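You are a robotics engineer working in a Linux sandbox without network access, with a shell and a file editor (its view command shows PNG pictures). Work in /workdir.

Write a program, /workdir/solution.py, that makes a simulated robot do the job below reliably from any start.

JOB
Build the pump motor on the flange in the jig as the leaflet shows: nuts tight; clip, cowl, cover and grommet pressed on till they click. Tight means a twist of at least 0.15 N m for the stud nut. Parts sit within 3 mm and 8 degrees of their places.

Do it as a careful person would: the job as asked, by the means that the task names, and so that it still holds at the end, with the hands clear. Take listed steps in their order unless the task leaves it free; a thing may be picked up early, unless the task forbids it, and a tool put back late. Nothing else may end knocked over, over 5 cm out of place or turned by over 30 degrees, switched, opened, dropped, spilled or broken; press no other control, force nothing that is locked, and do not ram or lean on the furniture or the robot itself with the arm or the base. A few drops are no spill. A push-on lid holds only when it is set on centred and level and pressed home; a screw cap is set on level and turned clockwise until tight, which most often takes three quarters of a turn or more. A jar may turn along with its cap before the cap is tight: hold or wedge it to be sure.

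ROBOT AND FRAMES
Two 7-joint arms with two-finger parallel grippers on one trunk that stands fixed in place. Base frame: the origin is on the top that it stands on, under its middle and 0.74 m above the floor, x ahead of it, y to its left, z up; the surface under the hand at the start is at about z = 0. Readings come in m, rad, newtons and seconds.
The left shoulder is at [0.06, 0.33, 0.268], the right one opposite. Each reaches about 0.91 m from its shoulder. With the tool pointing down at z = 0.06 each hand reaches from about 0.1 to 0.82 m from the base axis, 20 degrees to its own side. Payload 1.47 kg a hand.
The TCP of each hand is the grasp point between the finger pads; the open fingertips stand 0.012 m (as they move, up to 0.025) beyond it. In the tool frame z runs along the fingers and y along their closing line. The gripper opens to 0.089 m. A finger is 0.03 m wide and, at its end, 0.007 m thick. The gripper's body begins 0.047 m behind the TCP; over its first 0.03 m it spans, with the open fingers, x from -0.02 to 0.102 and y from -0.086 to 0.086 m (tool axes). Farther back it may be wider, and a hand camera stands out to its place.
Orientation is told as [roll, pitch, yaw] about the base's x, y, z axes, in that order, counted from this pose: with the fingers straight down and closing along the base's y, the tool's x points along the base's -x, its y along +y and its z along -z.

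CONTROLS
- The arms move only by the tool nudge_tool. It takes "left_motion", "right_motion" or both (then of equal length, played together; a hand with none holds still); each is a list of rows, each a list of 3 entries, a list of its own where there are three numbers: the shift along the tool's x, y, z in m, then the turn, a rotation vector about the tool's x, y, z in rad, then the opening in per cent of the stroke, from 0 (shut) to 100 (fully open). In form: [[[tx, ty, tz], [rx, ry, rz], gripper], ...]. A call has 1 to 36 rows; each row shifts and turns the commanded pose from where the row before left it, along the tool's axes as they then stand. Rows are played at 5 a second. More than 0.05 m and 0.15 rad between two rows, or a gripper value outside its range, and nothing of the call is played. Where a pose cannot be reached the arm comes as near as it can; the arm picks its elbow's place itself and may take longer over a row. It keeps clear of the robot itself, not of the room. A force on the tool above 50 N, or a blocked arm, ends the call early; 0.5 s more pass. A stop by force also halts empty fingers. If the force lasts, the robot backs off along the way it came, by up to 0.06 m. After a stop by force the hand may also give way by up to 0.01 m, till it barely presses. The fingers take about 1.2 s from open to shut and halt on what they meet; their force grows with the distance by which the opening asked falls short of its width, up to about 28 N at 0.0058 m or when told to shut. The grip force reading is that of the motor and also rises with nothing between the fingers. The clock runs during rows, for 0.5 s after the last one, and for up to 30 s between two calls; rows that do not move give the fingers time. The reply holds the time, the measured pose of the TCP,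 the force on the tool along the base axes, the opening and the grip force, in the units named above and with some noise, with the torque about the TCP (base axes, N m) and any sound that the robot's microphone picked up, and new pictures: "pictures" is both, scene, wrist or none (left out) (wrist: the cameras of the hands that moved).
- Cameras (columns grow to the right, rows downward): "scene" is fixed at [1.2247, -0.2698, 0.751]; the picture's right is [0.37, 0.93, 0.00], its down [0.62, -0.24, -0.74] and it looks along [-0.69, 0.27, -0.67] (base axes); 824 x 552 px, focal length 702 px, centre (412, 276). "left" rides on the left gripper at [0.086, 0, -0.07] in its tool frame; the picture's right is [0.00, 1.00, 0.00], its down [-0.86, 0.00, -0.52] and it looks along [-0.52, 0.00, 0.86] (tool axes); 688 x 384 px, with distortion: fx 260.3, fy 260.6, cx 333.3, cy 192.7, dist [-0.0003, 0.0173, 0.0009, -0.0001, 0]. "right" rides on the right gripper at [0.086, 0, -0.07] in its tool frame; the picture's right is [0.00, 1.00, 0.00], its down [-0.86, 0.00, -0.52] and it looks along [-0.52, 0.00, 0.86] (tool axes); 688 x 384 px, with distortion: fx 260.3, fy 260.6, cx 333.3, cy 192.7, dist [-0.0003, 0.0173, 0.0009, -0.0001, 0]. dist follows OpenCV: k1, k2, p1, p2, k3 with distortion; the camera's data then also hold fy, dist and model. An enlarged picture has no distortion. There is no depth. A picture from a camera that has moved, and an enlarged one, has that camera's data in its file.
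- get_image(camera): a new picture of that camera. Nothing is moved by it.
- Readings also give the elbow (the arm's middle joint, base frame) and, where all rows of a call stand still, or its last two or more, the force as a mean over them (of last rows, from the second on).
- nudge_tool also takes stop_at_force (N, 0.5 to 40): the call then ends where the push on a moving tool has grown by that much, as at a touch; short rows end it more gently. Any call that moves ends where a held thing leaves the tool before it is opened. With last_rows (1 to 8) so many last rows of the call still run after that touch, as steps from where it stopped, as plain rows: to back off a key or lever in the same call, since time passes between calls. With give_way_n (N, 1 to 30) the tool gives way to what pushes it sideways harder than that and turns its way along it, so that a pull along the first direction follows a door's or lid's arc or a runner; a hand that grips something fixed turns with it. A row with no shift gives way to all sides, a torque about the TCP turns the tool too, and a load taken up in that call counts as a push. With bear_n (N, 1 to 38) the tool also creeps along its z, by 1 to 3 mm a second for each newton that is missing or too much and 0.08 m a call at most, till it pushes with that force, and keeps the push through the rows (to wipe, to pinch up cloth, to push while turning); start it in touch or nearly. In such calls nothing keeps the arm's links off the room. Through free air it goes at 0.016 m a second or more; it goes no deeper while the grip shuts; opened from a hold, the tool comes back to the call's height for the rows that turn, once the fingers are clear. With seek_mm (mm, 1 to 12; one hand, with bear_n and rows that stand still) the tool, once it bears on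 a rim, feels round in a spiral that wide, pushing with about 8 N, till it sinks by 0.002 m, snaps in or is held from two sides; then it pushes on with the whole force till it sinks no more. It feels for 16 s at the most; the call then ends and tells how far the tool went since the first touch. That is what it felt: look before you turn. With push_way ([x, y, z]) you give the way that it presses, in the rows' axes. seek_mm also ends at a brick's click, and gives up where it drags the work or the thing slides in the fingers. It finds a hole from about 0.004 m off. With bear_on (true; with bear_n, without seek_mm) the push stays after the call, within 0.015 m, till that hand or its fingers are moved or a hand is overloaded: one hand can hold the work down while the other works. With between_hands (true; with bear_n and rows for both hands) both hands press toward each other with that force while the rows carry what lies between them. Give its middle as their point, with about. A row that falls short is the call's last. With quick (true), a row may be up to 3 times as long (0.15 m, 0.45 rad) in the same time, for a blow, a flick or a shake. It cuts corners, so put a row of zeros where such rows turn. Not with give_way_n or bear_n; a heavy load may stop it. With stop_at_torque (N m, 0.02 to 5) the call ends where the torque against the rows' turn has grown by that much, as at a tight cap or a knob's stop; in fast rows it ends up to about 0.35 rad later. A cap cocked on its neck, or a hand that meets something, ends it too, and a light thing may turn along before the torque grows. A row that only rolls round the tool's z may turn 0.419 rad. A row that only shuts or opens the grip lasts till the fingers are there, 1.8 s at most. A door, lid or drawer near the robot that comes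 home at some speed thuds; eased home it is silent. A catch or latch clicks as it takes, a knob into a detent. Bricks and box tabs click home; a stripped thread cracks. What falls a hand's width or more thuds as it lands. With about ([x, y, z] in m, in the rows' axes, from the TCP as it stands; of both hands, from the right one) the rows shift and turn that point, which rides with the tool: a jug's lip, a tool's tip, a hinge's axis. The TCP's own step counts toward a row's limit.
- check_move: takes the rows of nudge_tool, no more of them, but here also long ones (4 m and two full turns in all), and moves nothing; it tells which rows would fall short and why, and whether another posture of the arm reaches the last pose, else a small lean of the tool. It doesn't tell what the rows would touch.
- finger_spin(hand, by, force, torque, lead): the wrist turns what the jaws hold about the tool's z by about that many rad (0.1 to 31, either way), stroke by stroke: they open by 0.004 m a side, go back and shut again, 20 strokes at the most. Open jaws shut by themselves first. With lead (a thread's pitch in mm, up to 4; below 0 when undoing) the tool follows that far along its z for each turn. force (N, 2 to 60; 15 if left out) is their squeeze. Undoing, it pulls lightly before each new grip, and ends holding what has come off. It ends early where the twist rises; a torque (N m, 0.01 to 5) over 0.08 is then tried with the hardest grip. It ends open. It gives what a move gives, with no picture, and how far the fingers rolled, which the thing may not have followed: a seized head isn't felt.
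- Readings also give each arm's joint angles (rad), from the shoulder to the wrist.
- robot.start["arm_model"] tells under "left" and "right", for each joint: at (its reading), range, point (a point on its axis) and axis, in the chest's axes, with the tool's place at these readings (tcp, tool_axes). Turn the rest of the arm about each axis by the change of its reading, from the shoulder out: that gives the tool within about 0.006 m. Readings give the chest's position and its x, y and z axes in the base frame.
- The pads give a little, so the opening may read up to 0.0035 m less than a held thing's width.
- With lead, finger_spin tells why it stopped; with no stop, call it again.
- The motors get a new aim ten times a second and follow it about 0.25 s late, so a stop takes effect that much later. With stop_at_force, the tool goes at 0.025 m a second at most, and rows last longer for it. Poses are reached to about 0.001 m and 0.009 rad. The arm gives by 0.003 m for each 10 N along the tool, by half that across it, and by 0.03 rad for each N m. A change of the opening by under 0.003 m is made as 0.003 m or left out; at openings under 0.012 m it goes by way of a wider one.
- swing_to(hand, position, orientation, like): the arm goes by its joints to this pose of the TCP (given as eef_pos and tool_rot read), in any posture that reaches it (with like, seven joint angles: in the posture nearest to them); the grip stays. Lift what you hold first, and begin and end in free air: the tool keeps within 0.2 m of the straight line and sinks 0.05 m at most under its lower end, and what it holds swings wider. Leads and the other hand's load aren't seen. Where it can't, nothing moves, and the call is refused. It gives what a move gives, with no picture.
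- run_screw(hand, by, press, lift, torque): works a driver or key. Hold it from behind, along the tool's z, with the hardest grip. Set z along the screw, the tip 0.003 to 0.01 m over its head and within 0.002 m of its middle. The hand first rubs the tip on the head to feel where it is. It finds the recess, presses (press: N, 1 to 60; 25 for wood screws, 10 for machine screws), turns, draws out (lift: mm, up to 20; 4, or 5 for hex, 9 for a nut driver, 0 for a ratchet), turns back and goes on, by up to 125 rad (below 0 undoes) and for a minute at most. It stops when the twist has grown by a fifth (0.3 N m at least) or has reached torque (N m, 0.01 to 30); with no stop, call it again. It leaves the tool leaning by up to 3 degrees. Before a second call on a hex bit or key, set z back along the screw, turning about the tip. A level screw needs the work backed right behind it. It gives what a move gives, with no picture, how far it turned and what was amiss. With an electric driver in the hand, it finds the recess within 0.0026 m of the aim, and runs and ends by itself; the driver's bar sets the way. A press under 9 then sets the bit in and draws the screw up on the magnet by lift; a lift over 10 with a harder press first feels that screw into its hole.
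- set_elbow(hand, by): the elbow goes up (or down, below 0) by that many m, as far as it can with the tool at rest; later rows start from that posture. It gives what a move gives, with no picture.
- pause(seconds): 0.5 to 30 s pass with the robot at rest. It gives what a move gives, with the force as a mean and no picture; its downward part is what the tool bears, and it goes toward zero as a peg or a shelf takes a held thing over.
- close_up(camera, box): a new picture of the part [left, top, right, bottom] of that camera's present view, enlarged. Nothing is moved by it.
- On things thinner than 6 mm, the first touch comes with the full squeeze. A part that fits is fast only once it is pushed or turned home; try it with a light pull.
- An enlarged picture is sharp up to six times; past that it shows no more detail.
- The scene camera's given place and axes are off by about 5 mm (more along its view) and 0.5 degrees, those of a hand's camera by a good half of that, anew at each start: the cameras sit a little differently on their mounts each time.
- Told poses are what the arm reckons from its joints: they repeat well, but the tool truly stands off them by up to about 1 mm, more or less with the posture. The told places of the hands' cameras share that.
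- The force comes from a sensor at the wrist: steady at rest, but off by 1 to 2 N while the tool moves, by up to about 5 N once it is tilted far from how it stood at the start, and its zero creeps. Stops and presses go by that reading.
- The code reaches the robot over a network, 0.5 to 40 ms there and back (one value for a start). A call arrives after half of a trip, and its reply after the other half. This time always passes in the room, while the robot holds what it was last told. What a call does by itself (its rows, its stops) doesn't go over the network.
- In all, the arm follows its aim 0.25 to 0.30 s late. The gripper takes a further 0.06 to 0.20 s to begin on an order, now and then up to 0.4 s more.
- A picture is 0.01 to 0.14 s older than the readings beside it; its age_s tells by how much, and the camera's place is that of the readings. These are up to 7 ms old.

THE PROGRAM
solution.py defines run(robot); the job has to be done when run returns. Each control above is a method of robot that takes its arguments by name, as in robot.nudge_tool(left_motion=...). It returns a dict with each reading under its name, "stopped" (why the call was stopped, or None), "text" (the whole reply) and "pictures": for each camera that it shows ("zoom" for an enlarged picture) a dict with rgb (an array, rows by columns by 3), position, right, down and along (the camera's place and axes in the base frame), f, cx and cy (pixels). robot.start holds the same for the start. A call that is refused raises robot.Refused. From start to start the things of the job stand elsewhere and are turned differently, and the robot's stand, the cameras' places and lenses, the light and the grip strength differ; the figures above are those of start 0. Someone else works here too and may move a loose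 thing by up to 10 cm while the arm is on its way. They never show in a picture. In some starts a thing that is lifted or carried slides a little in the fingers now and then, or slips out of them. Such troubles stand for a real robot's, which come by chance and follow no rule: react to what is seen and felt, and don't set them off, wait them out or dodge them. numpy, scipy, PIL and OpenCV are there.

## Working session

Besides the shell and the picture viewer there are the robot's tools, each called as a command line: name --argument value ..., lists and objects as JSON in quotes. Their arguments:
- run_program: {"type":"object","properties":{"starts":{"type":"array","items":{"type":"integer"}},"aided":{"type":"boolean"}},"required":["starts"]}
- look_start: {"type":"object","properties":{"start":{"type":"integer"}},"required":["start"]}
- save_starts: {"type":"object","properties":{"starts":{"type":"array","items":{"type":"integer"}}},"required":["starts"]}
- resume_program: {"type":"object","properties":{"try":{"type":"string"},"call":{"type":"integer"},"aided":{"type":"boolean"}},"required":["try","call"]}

Start 0 reads:
time_s: 0.0
left_eef_pos: [0.2827, 0.6639, 0.3545]
left_tool_rot: [0.002, -0.002, -0.003]
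left_ft_force: [0.0, 0.0, 0.0]
left_wrist_torque: [0.0, 0.0, 0.0]
left_opening: 0.0888
left_finger_force: 0.1
left_joint angles: [-1.616, -0.309, 0.529, 1.946, 0.155, 1.464, 2.014]
left_elbow: [0.0892, 0.286, 0.5611]
right_eef_pos: [0.4597, -0.0523, 0.3636]
right_tool_rot: [0.0, 0.0, 0.0]
right_ft_force: [0.0, 0.0, 0.0]
right_wrist_torque: [0.0, 0.0, 0.0]
right_opening: 0.0888
right_finger_force: 0.1
right_joint angles: [0.494, 0.038, 0.117, 1.607, -0.005, 1.496, -2.531]
right_elbow: [0.113, -0.295, 0.5592]
chest position: [-0.0001, -0.0, 0.2679]
chest axes: [[1.0, 0.0, 0.0], [0.0, 1.0, 0.0], [0.0, 0.0, 1.0]]
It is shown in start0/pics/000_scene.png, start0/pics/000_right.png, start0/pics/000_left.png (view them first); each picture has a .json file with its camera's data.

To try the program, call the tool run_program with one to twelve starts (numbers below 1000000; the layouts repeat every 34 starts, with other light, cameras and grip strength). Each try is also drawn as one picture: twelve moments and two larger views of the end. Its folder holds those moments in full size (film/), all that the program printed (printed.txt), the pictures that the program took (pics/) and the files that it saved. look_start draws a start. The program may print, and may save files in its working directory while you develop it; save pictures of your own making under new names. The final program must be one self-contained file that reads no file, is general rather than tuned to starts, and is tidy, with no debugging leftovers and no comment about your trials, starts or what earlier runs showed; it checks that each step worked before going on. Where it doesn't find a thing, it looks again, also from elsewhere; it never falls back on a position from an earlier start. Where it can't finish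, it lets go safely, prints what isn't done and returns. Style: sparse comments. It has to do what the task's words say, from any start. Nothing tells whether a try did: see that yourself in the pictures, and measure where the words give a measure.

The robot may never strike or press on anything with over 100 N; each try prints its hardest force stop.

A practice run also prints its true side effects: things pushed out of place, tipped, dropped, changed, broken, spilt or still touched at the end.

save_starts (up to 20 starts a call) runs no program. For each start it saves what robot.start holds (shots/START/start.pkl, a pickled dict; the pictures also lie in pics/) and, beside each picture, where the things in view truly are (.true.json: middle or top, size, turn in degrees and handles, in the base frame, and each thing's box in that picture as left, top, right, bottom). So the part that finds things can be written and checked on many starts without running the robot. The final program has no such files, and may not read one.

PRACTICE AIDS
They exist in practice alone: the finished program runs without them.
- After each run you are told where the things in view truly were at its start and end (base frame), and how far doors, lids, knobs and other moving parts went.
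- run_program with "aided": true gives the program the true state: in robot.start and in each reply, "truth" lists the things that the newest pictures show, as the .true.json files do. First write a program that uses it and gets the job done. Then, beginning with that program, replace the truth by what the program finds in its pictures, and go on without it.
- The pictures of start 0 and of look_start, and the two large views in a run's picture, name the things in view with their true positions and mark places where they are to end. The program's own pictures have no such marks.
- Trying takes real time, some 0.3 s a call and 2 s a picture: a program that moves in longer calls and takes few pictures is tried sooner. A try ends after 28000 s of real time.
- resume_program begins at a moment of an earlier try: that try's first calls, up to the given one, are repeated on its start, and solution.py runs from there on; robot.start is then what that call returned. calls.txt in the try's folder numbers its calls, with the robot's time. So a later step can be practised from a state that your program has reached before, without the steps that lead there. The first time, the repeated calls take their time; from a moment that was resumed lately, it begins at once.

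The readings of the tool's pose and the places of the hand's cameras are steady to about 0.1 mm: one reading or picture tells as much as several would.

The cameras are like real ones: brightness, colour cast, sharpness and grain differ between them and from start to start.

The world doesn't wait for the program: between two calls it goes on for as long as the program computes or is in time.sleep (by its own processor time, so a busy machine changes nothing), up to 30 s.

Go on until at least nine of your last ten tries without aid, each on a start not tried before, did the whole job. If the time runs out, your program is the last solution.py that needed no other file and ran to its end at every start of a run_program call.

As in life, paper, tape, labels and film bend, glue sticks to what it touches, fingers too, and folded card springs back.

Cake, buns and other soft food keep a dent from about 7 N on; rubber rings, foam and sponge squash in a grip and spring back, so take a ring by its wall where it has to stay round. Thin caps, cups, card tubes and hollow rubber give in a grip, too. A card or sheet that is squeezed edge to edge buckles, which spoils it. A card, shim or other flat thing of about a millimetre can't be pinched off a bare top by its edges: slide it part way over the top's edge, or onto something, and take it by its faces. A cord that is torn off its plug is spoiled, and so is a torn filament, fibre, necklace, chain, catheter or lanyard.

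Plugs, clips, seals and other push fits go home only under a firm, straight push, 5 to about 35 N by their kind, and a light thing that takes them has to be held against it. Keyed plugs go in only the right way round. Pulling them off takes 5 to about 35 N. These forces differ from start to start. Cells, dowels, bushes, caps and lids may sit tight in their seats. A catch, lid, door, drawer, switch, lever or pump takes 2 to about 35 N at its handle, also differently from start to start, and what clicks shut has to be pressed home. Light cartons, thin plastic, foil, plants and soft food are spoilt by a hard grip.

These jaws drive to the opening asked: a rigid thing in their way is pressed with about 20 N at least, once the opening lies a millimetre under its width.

```bash
cd /workdir; ls -laR . | head -60; nproc; free -g; python3 -c "import numpy, scipy, cv2, PIL; print(numpy.__version__, scipy.__version__, cv2.__version__, PIL.__version__)"; python3 --version; pip list 2>/dev/null
```

```text
.:
total 16
drwxr-xr-x  4 agent agent 4096 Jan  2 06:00 .
drwxr-xr-x 22 root  root  4096 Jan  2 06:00 ..
drwxr-xr-x  2 agent agent 4096 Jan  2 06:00 pics
drwxr-xr-x  3 agent agent 4096 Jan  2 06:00 start0

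./pics:
total 8
drwxr-xr-x 2 agent agent 4096 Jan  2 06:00 .
drwxr-xr-x 4 agent agent 4096 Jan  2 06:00 ..

./start0:
total 12
drwxr-xr-x 3 agent agent 4096 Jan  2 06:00 .
drwxr-xr-x 4 agent agent 4096 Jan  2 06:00 ..
drwxr-xr-x 2 agent agent 4096 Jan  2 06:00 pics

./start0/pics:
total 1336
drwxr-xr-x 2 agent agent   4096 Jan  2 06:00 .
drwxr-xr-x 3 agent agent   4096 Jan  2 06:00 ..
-rw-r--r-- 1 agent agent    275 Jan  1  1970 000_left.json
-rw-r--r-- 1 agent agent 333892 Jan  1  1970 000_left.png
-rw-r--r-- 1 agent agent    276 Jan  1  1970 000_right.json
-rw-r--r-- 1 agent agent 413510 Jan  1  1970 000_right.png
-rw-r--r-- 1 agent agent    197 Jan  1  1970 000_scene.json
-rw-r--r-- 1 agent agent 594953 Jan  1  1970 000_scene.png
2
               total        used        free      shared  buff/cache   available
Mem:               3           0           3           0           0           3
Swap:              0           0           0
2.3.5 1.16.1 4.12.0 12.3.0
Python 3.13.15
```

View /workdir/start0/pics/000_scene.png

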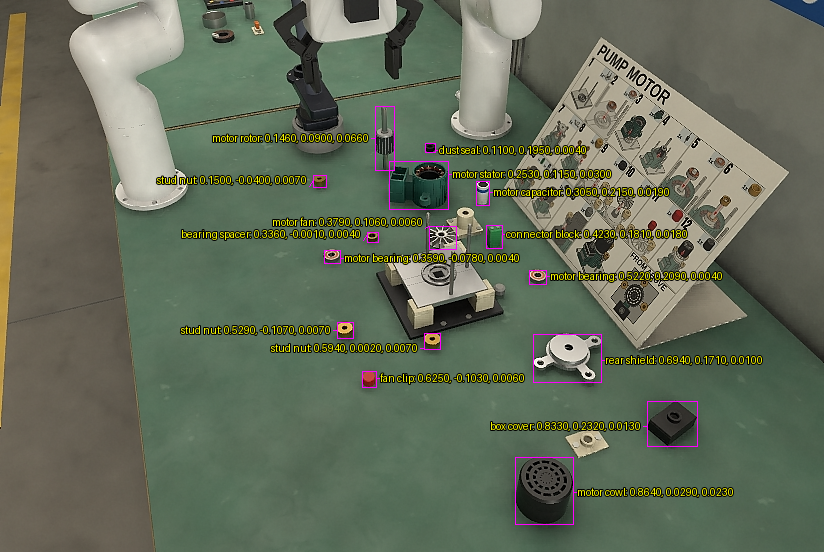

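View /workdir/start0/pics/000_right.png

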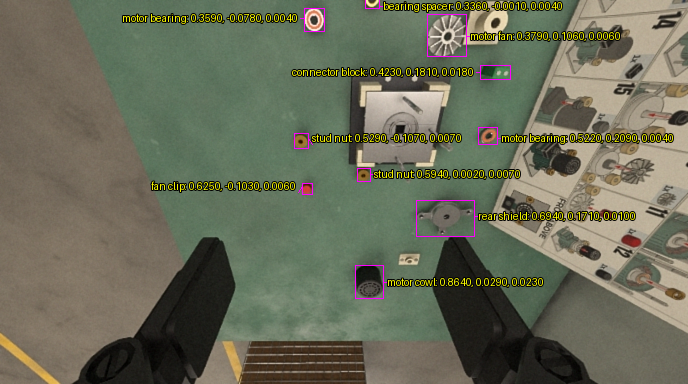

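View /workdir/start0/pics/000_left.png

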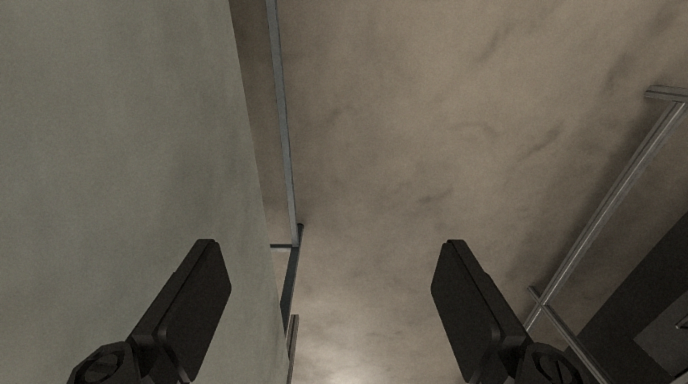

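```bash
cd /workdir; cat start0/pics/*.json; cat > solution.py <<'EOF'
import numpy as np, cv2, pickle
def run(robot):
    s = robot.start
    print({k:v for k,v in s.items() if k not in ('pictures',)})
    boxes = [[500,30,800,350],[560,30,700,170],[660,90,800,230],[500,110,640,250],[590,160,750,300],[560,220,700,360],[360,190,520,350],[360,100,520,240],[500,320,720,540],[290,160,400,280],[320,310,460,400]]
    for i,b in enumerate(boxes):
        r = robot.close_up(camera='scene', box=b)
        p = r['pictures']['zoom']
        print(i, p['rgb'].shape, {k:v for k,v in p.items() if k!='rgb'})
        print(r['text'])
EOF
```

```text
{"position": [0.1968, 0.6647, 0.4246], "right": [0.0036, 1.0, 0.0003], "down": [0.8547, -0.0032, 0.5193], "along": [0.5193, -0.0016, -0.8547], "f": 260.3, "cx": 333.3, "cy": 192.7, "fy": 260.6, "dist": [-0.0003, 0.0173, 0.0009, -0.0001, 0], "model": "radial", "age_s": 0.042}{"position": [0.3742, -0.0522, 0.4341], "right": [0.0002, 1.0, -0.0008], "down": [0.8552, 0.0003, 0.5184], "along": [0.5184, -0.0008, -0.8552], "f": 260.3, "cx": 333.3, "cy": 192.7, "fy": 260.6, "dist": [-0.0003, 0.0173, 0.0009, -0.0001, 0], "model": "radial", "age_s": 0.037}{"position": [1.2247, -0.2698, 0.751], "right": [0.3653, 0.9309, 0.0], "down": [0.6223, -0.2442, -0.7437], "along": [-0.6923, 0.2717, -0.6685], "f": 702.5, "cx": 412.0, "cy": 276.0, "age_s": 0.093}
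```

run_program --starts '[0]' --aided true

```text
start 0: the program ran to its end; ended at 0 s after 11 calls; force stops 0; side effects: none; picture: runs/001_start0/film.png
truly, at the start (base frame, m): motor bearing middle [0.359, -0.078, 0.004], turned -148.0 degrees; motor stator middle [0.253, 0.115, 0.03], turned -31.0 degrees; motor rotor middle [0.146, 0.09, 0.066], turned -96.0 degrees; motor bearing middle [0.522, 0.209, 0.004], turned -64.0 degrees; bearing spacer middle [0.336, -0.001, 0.004], turned -15.0 degrees; rear shield middle [0.694, 0.171, 0.01], turned -84.0 degrees; dust seal middle [0.11, 0.195, 0.004], turned 180.0 degrees; motor fan middle [0.379, 0.106, 0.006], turned -89.0 degrees; motor capacitor middle [0.305, 0.215, 0.019], turned -92.0 degrees; connector block middle [0.423, 0.181, 0.018], turned 176.0 degrees; stud nut middle [0.15, -0.04, 0.007], turned 141.0 degrees; stud nut middle [0.529, -0.107, 0.007], turned -50.0 degrees; stud nut middle [0.594, 0.002, 0.007], turned 165.0 degrees; fan clip middle [0.625, -0.103, 0.006], turned 134.0 degrees; motor cowl middle [0.864, 0.029, 0.023], turned -162.0 degrees; box cover middle [0.833, 0.232, 0.013], turned 105.0 degrees
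truly, at the end (base frame, m): motor bearing middle [0.359, -0.078, 0.004], turned -148.0 degrees; motor stator middle [0.253, 0.115, 0.03], turned -31.0 degrees; motor rotor middle [0.146, 0.09, 0.066], turned -96.0 degrees; motor bearing middle [0.522, 0.209, 0.004], turned -64.0 degrees; bearing spacer middle [0.336, -0.001, 0.004], turned -15.0 degrees; rear shield middle [0.694, 0.171, 0.01], turned -84.0 degrees; dust seal middle [0.11, 0.195, 0.004], turned 180.0 degrees; motor fan middle [0.379, 0.106, 0.006], turned -89.0 degrees; motor capacitor middle [0.305, 0.215, 0.019], turned -92.0 degrees; connector block middle [0.423, 0.181, 0.018], turned 176.0 degrees; stud nut middle [0.15, -0.04, 0.007], turned 141.0 degrees; stud nut middle [0.529, -0.107, 0.007], turned -50.0 degrees; stud nut middle [0.594, 0.002, 0.007], turned 165.0 degrees; fan clip middle [0.625, -0.103, 0.006], turned 134.0 degrees; motor cowl middle [0.864, 0.029, 0.023], turned -162.0 degrees; box cover middle [0.833, 0.232, 0.013], turned 105.0 degrees
  0.2717, -0.6685]), 'f': 2769.7, 'cx': -800.5, 'cy': 733.4, 'age_s': 0.107}
3.94 times; it has an f, cx and cy of its own
3 (552, 824, 3) {'position': array([ 1.2247, -0.2698,  0.751 ]), 'right': array([0.3653, 0.9309, 0.    ]), 'down': array([ 0.6223, -0.2442, -0.7437]), 'along': array([-0.6923,  0.2717, -0.6685]), 'f': 2769.7, 'cx': -211.0, 'cy': 654.5, 'age_s': 0.127}
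3.94 times; it has an f, cx and cy of its own
4 (552, 824, 3) {'position': array([ 1.2247, -0.2698,  0.751 ]), 'right': array([0.3653, 0.9309, 0.    ]), 'down': array([ 0.6223, -0.2442, -0.7437]), 'along': array([-0.6923,  0.2717, -0.6685]), 'f': 2769.7, 'cx': -605.3, 'cy': 457.4, 'age_s': 0.07}
3.94 times; it has an f, cx and cy of its own
5 (552, 824, 3) {'position': array([ 1.2247, -0.2698,  0.751 ]), 'right': array([0.3653, 0.9309, 0.    ]), 'down': array([ 0.6223, -0.2442, -0.7437]), 'along': array([-0.6923,  0.2717, -0.6685]), 'f': 2769.7, 'cx': -447.5, 'cy': 220.8, 'age_s': 0.09}
3.94 times; it has an f, cx and cy of its own
6 (552, 824, 3) {'position': array([ 1.2247, -0.2698,  0.751 ]), 'right': array([0.3653, 0.9309, 0.    ]), 'down': array([ 0.6223, -0.2442, -0.7437]), 'along': array([-0.6923,  0.2717, -0.6685]), 'f': 2423.5, 'cx': 315.4, 'cy': 296.7, 'age_s': 0.1}
3.45 times; it has an f, cx and cy of its own
7 (552, 824, 3) {'position': array([ 1.2247, -0.2698,  0.751 ]), 'right': array([0.3653, 0.9309, 0.    ]), 'down': array([ 0.6223, -0.2442, -0.7437]), 'along': array([-0.6923,  0.2717, -0.6685]), 'f': 2769.7, 'cx': 301.6, 'cy': 693.9, 'age_s': 0.12}
3.94 times; it has an f, cx and cy of its own
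8 (552, 824, 3) {'position': array([ 1.2247, -0.2698,  0.751 ]), 'right': array([0.3653, 0.9309, 0.    ]), 'down': array([ 0.6223, -0.2442, -0.7437]), 'along': array([-0.6923,  0.2717, -0.6685]), 'f': 1762.5, 'cx': -84.8, 'cy': -110.4, 'age_s': 0.063}
2.51 times; it has an f, cx and cy of its own
9 (552, 824, 3) {'position': array([ 1.2247, -0.2698,  0.751 ]), 'right': array([0.3653, 0.9309, 0.    ]), 'down': array([ 0.6223, -0.2442, -0.7437]), 'along': array([-0.6923,  0.2717, -0.6685]), 'f': 3231.3, 'cx': 720.2, 'cy': 533.6, 'age_s': 0.083}
4.60 times; it has an f, cx and cy of its own
10 (552, 824, 3) {'position': array([ 1.2247, -0.2698,  0.751 ]), 'right': array([0.3653, 0.9309, 0.    ]), 'down': array([ 0.6223, -0.2442, -0.7437]), 'along': array([-0.6923,  0.2717, -0.6685]), 'f': 4134.4, 'cx': 541.5, 'cy': -189.0, 'age_s': 0.093}
5.89 times; it has an f, cx and cy of its own
```

save_starts --starts '[0,1,2,3,4,5,6,7,8,9,10,11,12,13,14,15,16,17,18,19]'

```text
shots/0: start.pkl, pics/000_scene.true.json, pics/000_right.true.json, pics/000_left.true.json
shots/1: start.pkl, pics/000_scene.true.json, pics/000_right.true.json, pics/000_left.true.json
shots/2: start.pkl, pics/000_scene.true.json, pics/000_right.true.json, pics/000_left.true.json
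shots/3: start.pkl, pics/000_scene.true.json, pics/000_right.true.json, pics/000_left.true.json
shots/4: start.pkl, pics/000_scene.true.json, pics/000_right.true.json, pics/000_left.true.json
shots/5: start.pkl, pics/000_scene.true.json, pics/000_right.true.json, pics/000_left.true.json
shots/6: start.pkl, pics/000_scene.true.json, pics/000_right.true.json, pics/000_left.true.json
shots/7: start.pkl, pics/000_scene.true.json, pics/000_right.true.json, pics/000_left.true.json
shots/8: start.pkl, pics/000_scene.true.json, pics/000_right.true.json, pics/000_left.true.json
shots/9: start.pkl, pics/000_scene.true.json, pics/000_right.true.json, pics/000_left.true.json
shots/10: start.pkl, pics/000_scene.true.json, pics/000_right.true.json, pics/000_left.true.json
shots/11: start.pkl, pics/000_scene.true.json, pics/000_right.true.json, pics/000_left.true.json
shots/12: start.pkl, pics/000_scene.true.json, pics/000_right.true.json, pics/000_left.true.json
shots/13: start.pkl, pics/000_scene.true.json, pics/000_right.true.json, pics/000_left.true.json
shots/14: start.pkl, pics/000_scene.true.json, pics/000_right.true.json, pics/000_left.true.json
shots/15: start.pkl, pics/000_scene.true.json, pics/000_right.true.json, pics/000_left.true.json
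shots/16: start.pkl, pics/000_scene.true.json, pics/000_right.true.json, pics/000_left.true.json
shots/17: start.pkl, pics/000_scene.true.json, pics/000_right.true.json, pics/000_left.true.json
shots/18: start.pkl, pics/000_scene.true.json, pics/000_right.true.json, pics/000_left.true.json
shots/19: start.pkl, pics/000_scene.true.json, pics/000_right.true.json, pics/000_left.true.json
```

```bash
cd /workdir; ls -R runs/001_start0 | head -60; cat runs/001_start0/printed.txt | head -20 | cut -c1-9000; cat runs/001_start0/calls.txt; ls -R shots/0; cat shots/0/pics/000_scene.true.json
```

```text
runs/001_start0:
calls.txt
film
film.png
pics
printed.txt
solution.py

runs/001_start0/film:
00_0s.png
01_0s.png
02_0s.png
03_0s.png
04_0s.png
05_0s.png
06_0s.png
07_0s.png
08_0s.png
09_0s.png
10_0s.png
11_0s.png

runs/001_start0/pics:
000_left.json
000_left.png
000_right.json
000_right.png
000_scene.json
000_scene.png
001_zoom.json
001_zoom.png
002_zoom.json
002_zoom.png
003_zoom.json
003_zoom.png
004_zoom.json
004_zoom.png
005_zoom.json
005_zoom.png
006_zoom.json
006_zoom.png
007_zoom.json
007_zoom.png
008_zoom.json
008_zoom.png
009_zoom.json
009_zoom.png
010_zoom.json
010_zoom.png
011_zoom.json
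011_zoom.png
{'stopped': None, 'text': 'time_s: 0.0\nleft_eef_pos: [0.2827, 0.6639, 0.3545]\nleft_tool_rot: [0.002, -0.002, -0.003]\nleft_ft_force: [0.0, 0.0, 0.0]\nleft_wrist_torque: [0.0, 0.0, 0.0]\nleft_opening: 0.0888\nleft_finger_force: 0.1\nleft_joint angles: [-1.616, -0.309, 0.529, 1.946, 0.155, 1.464, 2.014]\nleft_elbow: [0.0892, 0.286, 0.5611]\nright_eef_pos: [0.4597, -0.0523, 0.3636]\nright_tool_rot: [0.0, 0.0, 0.0]\nright_ft_force: [0.0, 0.0, 0.0]\nright_wrist_torque: [0.0, 0.0, 0.0]\nright_opening: 0.0888\nright_finger_force: 0.1\nright_joint angles: [0.494, 0.038, 0.117, 1.607, -0.005, 1.496, -2.531]\nright_elbow: [0.113, -0.295, 0.5592]\nchest position: [-0.0001, -0.0, 0.2679]\nchest axes: [[1.0, 0.0, 0.0], [0.0, 1.0, 0.0], [0.0, 0.0, 1.0]]', 'time_s': 0.0, 'left_eef_pos': [0.2827, 0.6639, 0.3545], 'left_tool_rot': [0.002, -0.002, -0.003], 'left_ft_force': [0.0, 0.0, 0.0], 'left_wrist_torque': [0.0, 0.0, 0.0], 'left_opening': 0.0888, 'left_finger_force': 0.1, 'left_joint angles': [-1.616, -0.309, 0.529, 1.946, 0.155, 1.464, 2.014], 'left_elbow': [0.0892, 0.286, 0.5611], 'right_eef_pos': [0.4597, -0.0523, 0.3636], 'right_tool_rot': [0.0, 0.0, 0.0], 'right_ft_force': [0.0, 0.0, 0.0], 'right_wrist_torque': [0.0, 0.0, 0.0], 'right_opening': 0.0888, 'right_finger_force': 0.1, 'right_joint angles': [0.494, 0.038, 0.117, 1.607, -0.005, 1.496, -2.531], 'right_elbow': [0.113, -0.295, 0.5592], 'chest position': [-0.0001, -0.0, 0.2679], 'chest axes': [[1.0, 0.0, 0.0], [0.0, 1.0, 0.0], [0.0, 0.0, 1.0]], 'truth': [{'name': 'motor bearing', 'centre': [0.359, -0.078, 0.004], 'size': [0.026, 0.026, 0.008], 'yaw': -148.0, 'tilt': 0, 'foot_top_z': [0.0, 0.008]}, {'name': 'motor stator', 'centre': [0.253, 0.115, 0.03], 'size': [0.11, 0.098, 0.06], 'yaw': -31.0, 'tilt': 0, 'foot_top_z':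 [0.0, 0.06]}, {'name': 'motor rotor', 'centre': [0.146, 0.09, 0.066], 'size': [0.034, 0.034, 0.132], 'yaw': -96.0, 'tilt': 0, 'foot_top_z': [0.0, 0.132]}, {'name': 'motor bearing', 'centre': [0.522, 0.209, 0.004], 'size': [0.026, 0.026, 0.008], 'yaw': -64.0, 'tilt': 0, 'foot_top_z': [0.0, 0.008]}, {'name': 'bearing spacer', 'centre': [0.336, -0.001, 0.004], 'size': [0.018, 0.018, 0.008], 'yaw': -15.0, 'tilt': 0, 'foot_top_z': [0.0, 0.008]}, {'name': 'rear shield', 'centre': [0.694, 0.171, 0.01], 'size': [0.11, 0.085, 0.02], 'yaw': -84.0, 'tilt': 0, 'foot_top_z': [0.0, 0.02]}, {'name': 'dust seal', 'centre': [0.11, 0.195, 0.004], 'size': [0.02, 0.02, 0.008], 'yaw': 180.0, 'tilt': 0, 'foot_top_z': [0.0, 0.008]}, {'name': 'motor fan', 'centre': [0.379, 0.106, 0.006], 'size': [0.049, 0.049, 0.012], 'yaw': -89.0, 'tilt': 0, 'foot_top_z': [0.0, 0.012]}, {'name': 'motor capacitor', 'centre': [0.305, 0.215, 0.019], 'size': [0.02, 0.02, 0.038], 'yaw': -92.0, 'tilt': 0, 'foot_top_z': [0.0, 0.038]}, {'name': 'connector block', 'centre': [0.423, 0.181, 0.018], 'size': [0.014, 0.02, 0.036], 'yaw': 176.0, 'tilt': 0, 'foot_top_z': [0.0, 0.036]}, {'name': 'stud nut', 'centre': [0.15, -0.04, 0.007], 'size': [0.022, 0.022, 0.014], 'yaw': 141.0, 'tilt': 0, 'foot_top_z': [0.0, 0.014]}, {'name': 'stud nut', 'centre': [0.529, -0.107, 0.007], 'size': [0.022, 0.022, 0.014], 'yaw': -50.0, 'tilt': 0, 'foot_top_z': [0.0, 0.014]}, {'name': 'stud nut', 'centre': [0.594, 0.002, 0.007], 'size': [0.022, 0.022, 0.014], 'yaw': 165.0, 'tilt': 0, 'foot_top_z': [0.0, 0.014]}, {'name': 'fan clip', 'centre': [0.625, -0.103, 0.006], 'size': [0.018, 0.018, 0.012], 'yaw': 134.0, 'tilt': 0, 'foot_top_z': [0.0, 0.012]}, {'name': 'motor cowl', 'centre': [0.864, 0.029, 0.023], 'size': [0.06, 0.06, 0.046], 'yaw': -162.0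, 'tilt': 0, 'foot_top_z': [0.0, 0.046]}, {'name': 'box cover', 'centre': [0.833, 0.232, 0.013], 'size': [0.051, 0.033, 0.025], 'yaw': 105.0, 'tilt': 0, 'foot_top_z': [0.0, 0.025]}], 'arm_model': {'left': {'at': [-1.61687, -0.3084, 0.52918, 1.94552, 0.15499, 1.46433, 2.01341], 'range': [[-3.05433, 3.05433], [-2.02458, 2.05949], [-3.05433, 3.05433], [-0.05236, 3.15905], [-3.05433, 3.05433], [-1.65806, 3.10669], [-3.05433, 3.05433]], 'point': [[0.06, 0.33, 0.0], [0.06, 0.33, 0.0], [0.0641, 0.2412, 0.2792], [0.0886, 0.2855, 0.293], [0.2497, 0.595, 0.3332], [0.2497, 0.595, 0.3332], [0.2826, 0.6636, 0.2363]], 'axis': [[0.0, 0.0, -1.0], [-0.9989, -0.046, 0.0], [-0.014, 0.3031, -0.9528], [-0.8845, 0.4407, 0.1532], [-0.4289, -0.8972, 0.105], [-0.9023, 0.4312, -0.0004], [-0.0009, -0.001, 1.0]], 'slides': [False, False, False, False, False, False, False], 'tcp': [0.2827, 0.6638, 0.0865], 'tool_axes': [[-1.0, 0.0032, -0.0009], [0.0032, 1.0, 0.001], [0.0009, 0.001, -1.0]]}, 'right': {'at': [0.49375, 0.03805, 0.11676, 1.60815, -0.00436, 1.49575, -2.5309], 'range': [[-3.05433, 3.05433], [-2.02458, 2.05949], [-3.05433, 3.05433], [-0.05236, 3.15905], [-3.05433, 3.05433], [-1.65806, 3.10669], [-3.05433, 3.05433]], 'point': [[0.06, -0.33, 0.0], [0.06, -0.33, 0.0], [0.0698, -0.3247, 0.2928], [0.1128, -0.2946, 0.2908], [0.3976, -0.0958, 0.3424], [0.3976, -0.0958, 0.3424], [0.4598, -0.0522, 0.2454]], 'axis': [[0.0, 0.0, 1.0], [-0.4739, 0.8806, 0.0], [0.0335, 0.018, 0.9993], [-0.5731, 0.8195, 0.0044], [0.817, 0.5718, -0.0751], [-0.5734, 0.8193, 0.0], [-0.0001, -0.0001, -1.0]], 'slides': [False, False, False, False, False, False, False], 'tcp': [0.4598, -0.0522, 0.0956], 'tool_axes': [[-1.0, 0.0, 0.0001], [0.0, 1.0, -0.0001], [-0.0001, -0.0001, -1.0]]}}}
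0 (552, 824, 3) {'position': array([ 1.2247, -0.2698,  0.751 ]), 'right': array([0.3653, 0.9309, 0.    ]), 'down': array([ 0.6223, -0.2442, -0.7437]), 'along': array([-0.6923,  0.2717, -0.6685]), 'f': 1211.7, 'cx': 113.3, 'cy': 424.4, 'age_s': 0.077}
1.72 times; it has an f, cx and cy of its own
1 (552, 824, 3) {'position': array([ 1.2247, -0.2698,  0.751 ]), 'right': array([0.3653, 0.9309, 0.    ]), 'down': array([ 0.6223, -0.2442, -0.7437]), 'along': array([-0.6923,  0.2717, -0.6685]), 'f': 2769.7, 'cx': -447.5, 'cy': 969.9, 'age_s': 0.097}
3.94 times; it has an f, cx and cy of its own
2 (552, 824, 3) {'position': array([ 1.2247, -0.2698,  0.751 ]), 'right': array([0.3653, 0.9309, 0.    ]), 'down': array([ 0.6223, -0.2442, -0.7437]), 'along': array([-0.6923,  0.2717, -0.6685]), 'f': 2769.7, 'cx': -800.5, 'cy': 733.4, 'age_s': 0.107}
3.94 times; it has an f, cx and cy of its own
3 (552, 824, 3) {'position': array([ 1.2247, -0.2698,  0.751 ]), 'right': array([0.3653, 0.9309, 0.    ]), 'down': array([ 0.6223, -0.2442, -0.7437]), 'along': array([-0.6923,  0.2717, -0.6685]), 'f': 2769.7, 'cx': -211.0, 'cy': 654.5, 'age_s': 0.127}
3.94 times; it has an f, cx and cy of its own
4 (552, 824, 3) {'position': array([ 1.2247, -0.2698,  0.751 ]), 'right': array([0.3653, 0.9309, 0.    ]), 'down': array([ 0.6223, -0.2442, -0.7437]), 'along': array([-0.6923,  0.2717, -0.6685]), 'f': 2769.7, 'cx': -605.3, 'cy': 457.4, 'age_s': 0.07}
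3.94 times; it has an f, cx and cy of its own
5 (552, 824, 3) {'position': array([ 1.2247, -0.2698,  0.751 ]), 'right': array([0.3653, 0.9309, 0.    ]), 'down': array([ 0.6223, -0.2442, -0.7437]), 'along': array([-0.6923,  0.2717, -0.6685]), 'f': 2769.7, 'cx': -447.5, 'cy': 220.8, 'age_s': 0.09}
3.94 times; it has an f, cx and cy of its own
6 (552, 824, 3) {'position': array([ 1.2247, -0.2698,  0.751 ]), 'right': array([0.3653, 0.9309, 0.    ]), 'down': array([ 0.6223, -0.2442, -0.7437]), 'along': array([-0.6923,  0.2717, -0.6685]), 'f': 2423.5, 'cx': 315.4, 'cy': 296.7, 'age_s': 0.1}
3.45 times; it has an f, cx and cy of its own
7 (552, 824, 3) {'position': array([ 1.2247, -0.2698,  0.751 ]), 'right': array([0.3653, 0.9309, 0.    ]), 'down': array([ 0.6223, -0.2442, -0.7437]), 'along': array([-0.6923,  0.2717, -0.6685]), 'f': 2769.7, 'cx': 301.6, 'cy': 693.9, 'age_s': 0.12}
3.94 times; it has an f, cx and cy of its own
8 (552, 824, 3) {'position': array([ 1.2247, -0.2698,  0.751 ]), 'right': array([0.3653, 0.9309, 0.    ]), 'down': array([ 0.6223, -0.2442, -0.7437]), 'along': array([-0.6923,  0.2717, -0.6685]), 'f': 1762.5, 'cx': -84.8, 'cy': -110.4, 'age_s': 0.063}
2.51 times; it has an f, cx and cy of its own
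9 (552, 824, 3) {'position': array([ 1.2247, -0.2698,  0.751 ]), 'right': array([0.3653, 0.9309, 0.    ]), 'down': array([ 0.6223, -0.2442, -0.7437]), 'along': array([-0.6923,  0.2717, -0.6685]), 'f': 3231.3, 'cx': 720.2, 'cy': 533.6, 'age_s': 0.083}
1 0.1 s close_up
2 0.1 s close_up
3 0.1 s close_up
4 0.1 s close_up
5 0.1 s close_up
6 0.1 s close_up
7 0.1 s close_up
8 0.2 s close_up
9 0.2 s close_up
10 0.2 s close_up
11 0.2 s close_up
shots/0:
pics
start.pkl

shots/0/pics:
000_left.json
000_left.png
000_left.true.json
000_right.json
000_right.png
000_right.true.json
000_scene.json
000_scene.png
000_scene.true.json
{"time_s": 0.0, "things": [{"name": "motor bearing", "centre": [0.359, -0.078, 0.004], "size": [0.026, 0.026, 0.008], "yaw": -148.0, "tilt": 0, "foot_top_z": [0.0, 0.008], "box": [324, 250, 340, 263]}, {"name": "motor stator", "centre": [0.253, 0.115, 0.03], "size": [0.11, 0.098, 0.06], "yaw": -31.0, "tilt": 0, "foot_top_z": [0.0, 0.06], "box": [389, 161, 448, 209]}, {"name": "motor rotor", "centre": [0.146, 0.09, 0.066], "size": [0.034, 0.034, 0.132], "yaw": -96.0, "tilt": 0, "foot_top_z": [0.0, 0.132], "box": [375, 106, 394, 170]}, {"name": "motor bearing", "centre": [0.522, 0.209, 0.004], "size": [0.026, 0.026, 0.008], "yaw": -64.0, "tilt": 0, "foot_top_z": [0.0, 0.008], "box": [529, 270, 546, 284]}, {"name": "bearing spacer", "centre": [0.336, -0.001, 0.004], "size": [0.018, 0.018, 0.008], "yaw": -15.0, "tilt": 0, "foot_top_z": [0.0, 0.008], "box": [367, 232, 378, 242]}, {"name": "rear shield", "centre": [0.694, 0.171, 0.01], "size": [0.11, 0.085, 0.02], "yaw": -84.0, "tilt": 0, "foot_top_z": [0.0, 0.02], "box": [533, 334, 601, 382]}, {"name": "dust seal", "centre": [0.11, 0.195, 0.004], "size": [0.02, 0.02, 0.008], "yaw": 180.0, "tilt": 0, "foot_top_z": [0.0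, 0.008], "box": [425, 143, 435, 152]}, {"name": "motor fan", "centre": [0.379, 0.106, 0.006], "size": [0.049, 0.049, 0.012], "yaw": -89.0, "tilt": 0, "foot_top_z": [0.0, 0.012], "box": [429, 226, 456, 249]}, {"name": "motor capacitor", "centre": [0.305, 0.215, 0.019], "size": [0.02, 0.02, 0.038], "yaw": -92.0, "tilt": 0, "foot_top_z": [0.0, 0.038], "box": [476, 181, 489, 205]}, {"name": "connector block", "centre": [0.423, 0.181, 0.018], "size": [0.014, 0.02, 0.036], "yaw": 176.0, "tilt": 0, "foot_top_z": [0.0, 0.036], "box": [486, 225, 502, 248]}, {"name": "stud nut", "centre": [0.15, -0.04, 0.007], "size": [0.022, 0.022, 0.014], "yaw": 141.0, "tilt": 0, "foot_top_z": [0.0, 0.014], "box": [313, 175, 326, 187]}, {"name": "stud nut", "centre": [0.529, -0.107, 0.007], "size": [0.022, 0.022, 0.014], "yaw": -50.0, "tilt": 0, "foot_top_z": [0.0, 0.014], "box": [337, 322, 353, 338]}, {"name": "stud nut", "centre": [0.594, 0.002, 0.007], "size": [0.022, 0.022, 0.014], "yaw": 165.0, "tilt": 0, "foot_top_z": [0.0, 0.014], "box": [424, 333, 440, 349]}, {"name": "fan clip", "centre": [0.625, -0.103, 0.006], "size": [0.018, 0.018, 0.012], "yaw": 134.0, "tilt": 0, "foot_top_z": [0.0, 0.012], "box": [362, 371, 376, 387]}, {"name": "motor cowl", "centre": [0.864, 0.029, 0.023], "size": [0.06, 0.06, 0.046], "yaw": -162.0, "tilt": 0, "foot_top_z": [0.0, 0.046], "box": [515, 457, 573, 524]}, {"name": "box cover", "centre": [0.833, 0.232, 0.013], "size": [0.051, 0.033, 0.025], "yaw": 105.0, "tilt": 0, "foot_top_z": [0.0, 0.025], "box": [647, 401, 697, 446]}]}
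```

View /workdir/runs/001_start0/pics/001_zoom.png

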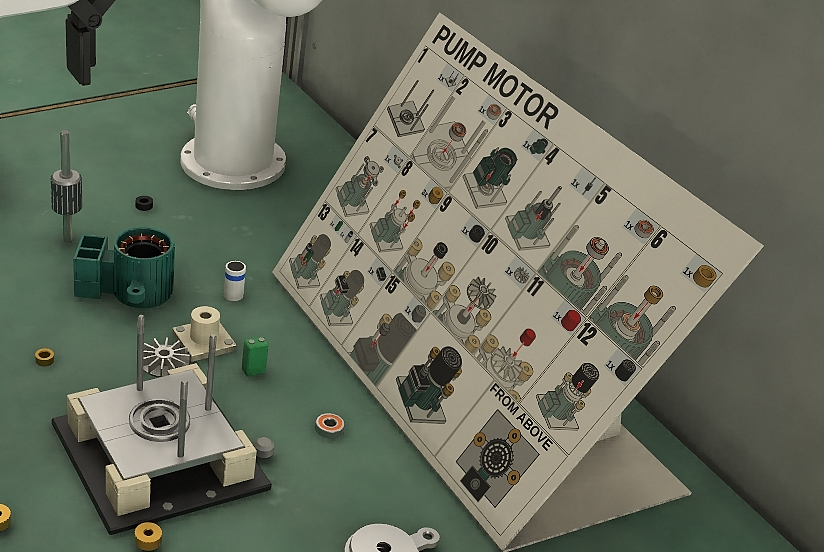

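View /workdir/runs/001_start0/pics/002_zoom.png

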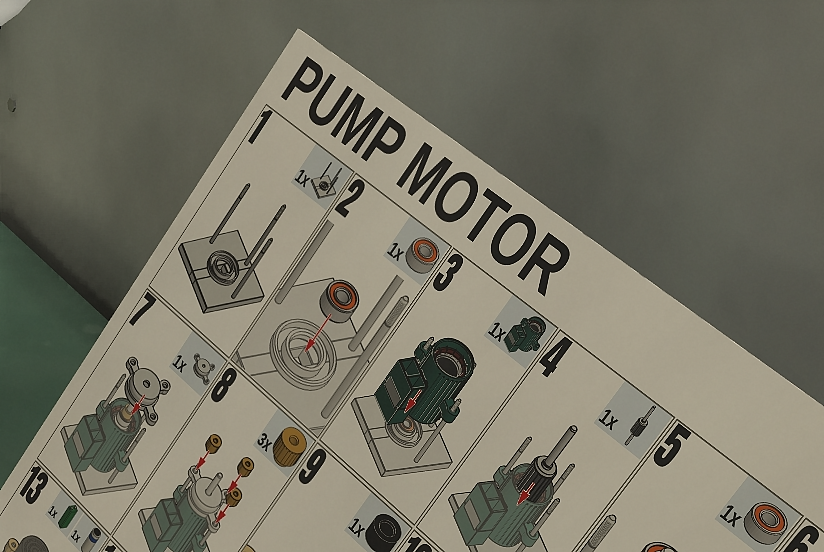

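View /workdir/runs/001_start0/pics/007_zoom.png

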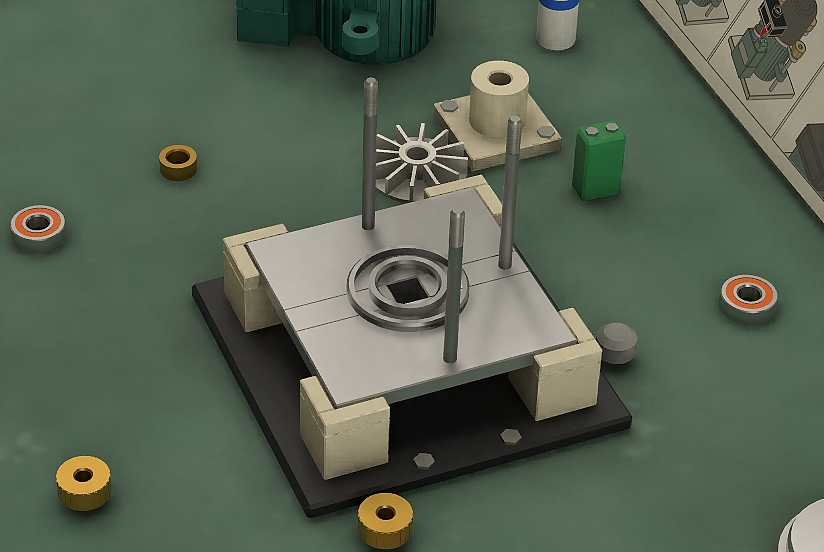

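View /workdir/runs/001_start0/pics/008_zoom.png

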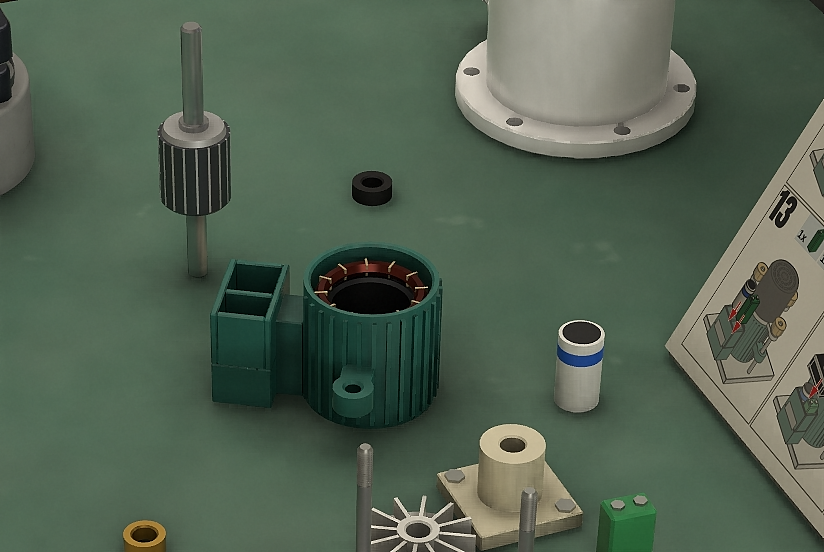

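View /workdir/runs/001_start0/pics/009_zoom.png

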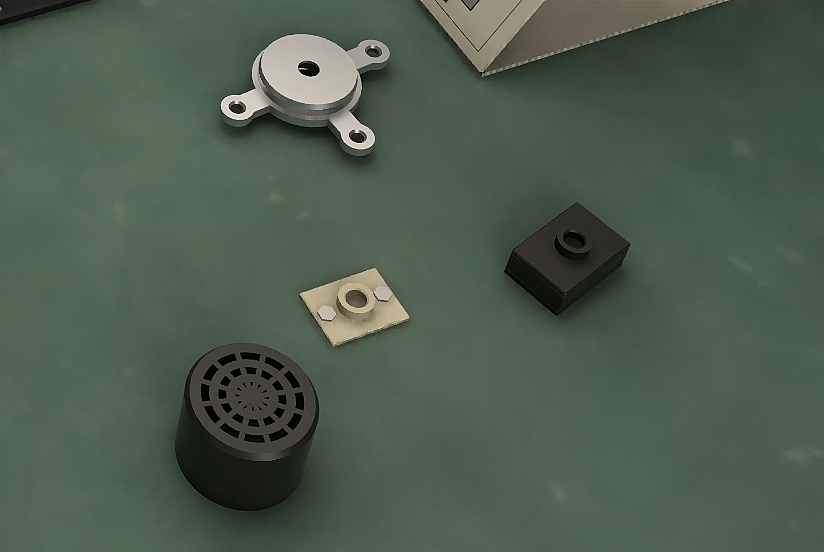

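```bash
cd /workdir; cat > solution.py <<'EOF'
import numpy as np, cv2, pickle
def run(robot):
    w,h=137,92
    for y in range(30,350,80):
        for x in range(500,790,120):
            r = robot.close_up(camera='scene', box=[x,y,x+w,y+h])
EOF
python3 - <<'EOF'
import cv2, numpy as np
ims=[cv2.imread(f'/workdir/shots/{i}/pics/000_scene.png') for i in range(20)]
for k in range(5):
    a=ims[4*k:4*k+4]
    cv2.imwrite(f'/workdir/pics/m{k}.png',np.vstack([np.hstack(a[:2]),np.hstack(a[2:])]))
EOF
```

```text
(no output)
```

run_program --starts '[0]'

```text
start 0: the program crashed; ended at 0 s after 3 calls; force stops 0; side effects: none; picture: runs/003_start0/film.png
truly, at the start (base frame, m): motor bearing middle [0.359, -0.078, 0.004], turned -148.0 degrees; motor stator middle [0.253, 0.115, 0.03], turned -31.0 degrees; motor rotor middle [0.146, 0.09, 0.066], turned -96.0 degrees; motor bearing middle [0.522, 0.209, 0.004], turned -64.0 degrees; bearing spacer middle [0.336, -0.001, 0.004], turned -15.0 degrees; rear shield middle [0.694, 0.171, 0.01], turned -84.0 degrees; dust seal middle [0.11, 0.195, 0.004], turned 180.0 degrees; motor fan middle [0.379, 0.106, 0.006], turned -89.0 degrees; motor capacitor middle [0.305, 0.215, 0.019], turned -92.0 degrees; connector block middle [0.423, 0.181, 0.018], turned 176.0 degrees; stud nut middle [0.15, -0.04, 0.007], turned 141.0 degrees; stud nut middle [0.529, -0.107, 0.007], turned -50.0 degrees; stud nut middle [0.594, 0.002, 0.007], turned 165.0 degrees; fan clip middle [0.625, -0.103, 0.006], turned 134.0 degrees; motor cowl middle [0.864, 0.029, 0.023], turned -162.0 degrees; box cover middle [0.833, 0.232, 0.013], turned 105.0 degrees
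truly, at the end (base frame, m): motor bearing middle [0.359, -0.078, 0.004], turned -148.0 degrees; motor stator middle [0.253, 0.115, 0.03], turned -31.0 degrees; motor rotor middle [0.146, 0.09, 0.066], turned -96.0 degrees; motor bearing middle [0.522, 0.209, 0.004], turned -64.0 degrees; bearing spacer middle [0.336, -0.001, 0.004], turned -15.0 degrees; rear shield middle [0.694, 0.171, 0.01], turned -84.0 degrees; dust seal middle [0.11, 0.195, 0.004], turned 180.0 degrees; motor fan middle [0.379, 0.106, 0.006], turned -89.0 degrees; motor capacitor middle [0.305, 0.215, 0.019], turned -92.0 degrees; connector block middle [0.423, 0.181, 0.018], turned 176.0 degrees; stud nut middle [0.15, -0.04, 0.007], turned 141.0 degrees; stud nut middle [0.529, -0.107, 0.007], turned -50.0 degrees; stud nut middle [0.594, 0.002, 0.007], turned 165.0 degrees; fan clip middle [0.625, -0.103, 0.006], turned 134.0 degrees; motor cowl middle [0.864, 0.029, 0.023], turned -162.0 degrees; box cover middle [0.833, 0.232, 0.013], turned 105.0 degrees
Traceback (most recent call last):
  File "solution.py", line 6, in run
    r = robot.close_up(camera='scene', box=[x,y,x+w,y+h])
Refused: 877 is not a number from 0 to 824
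```

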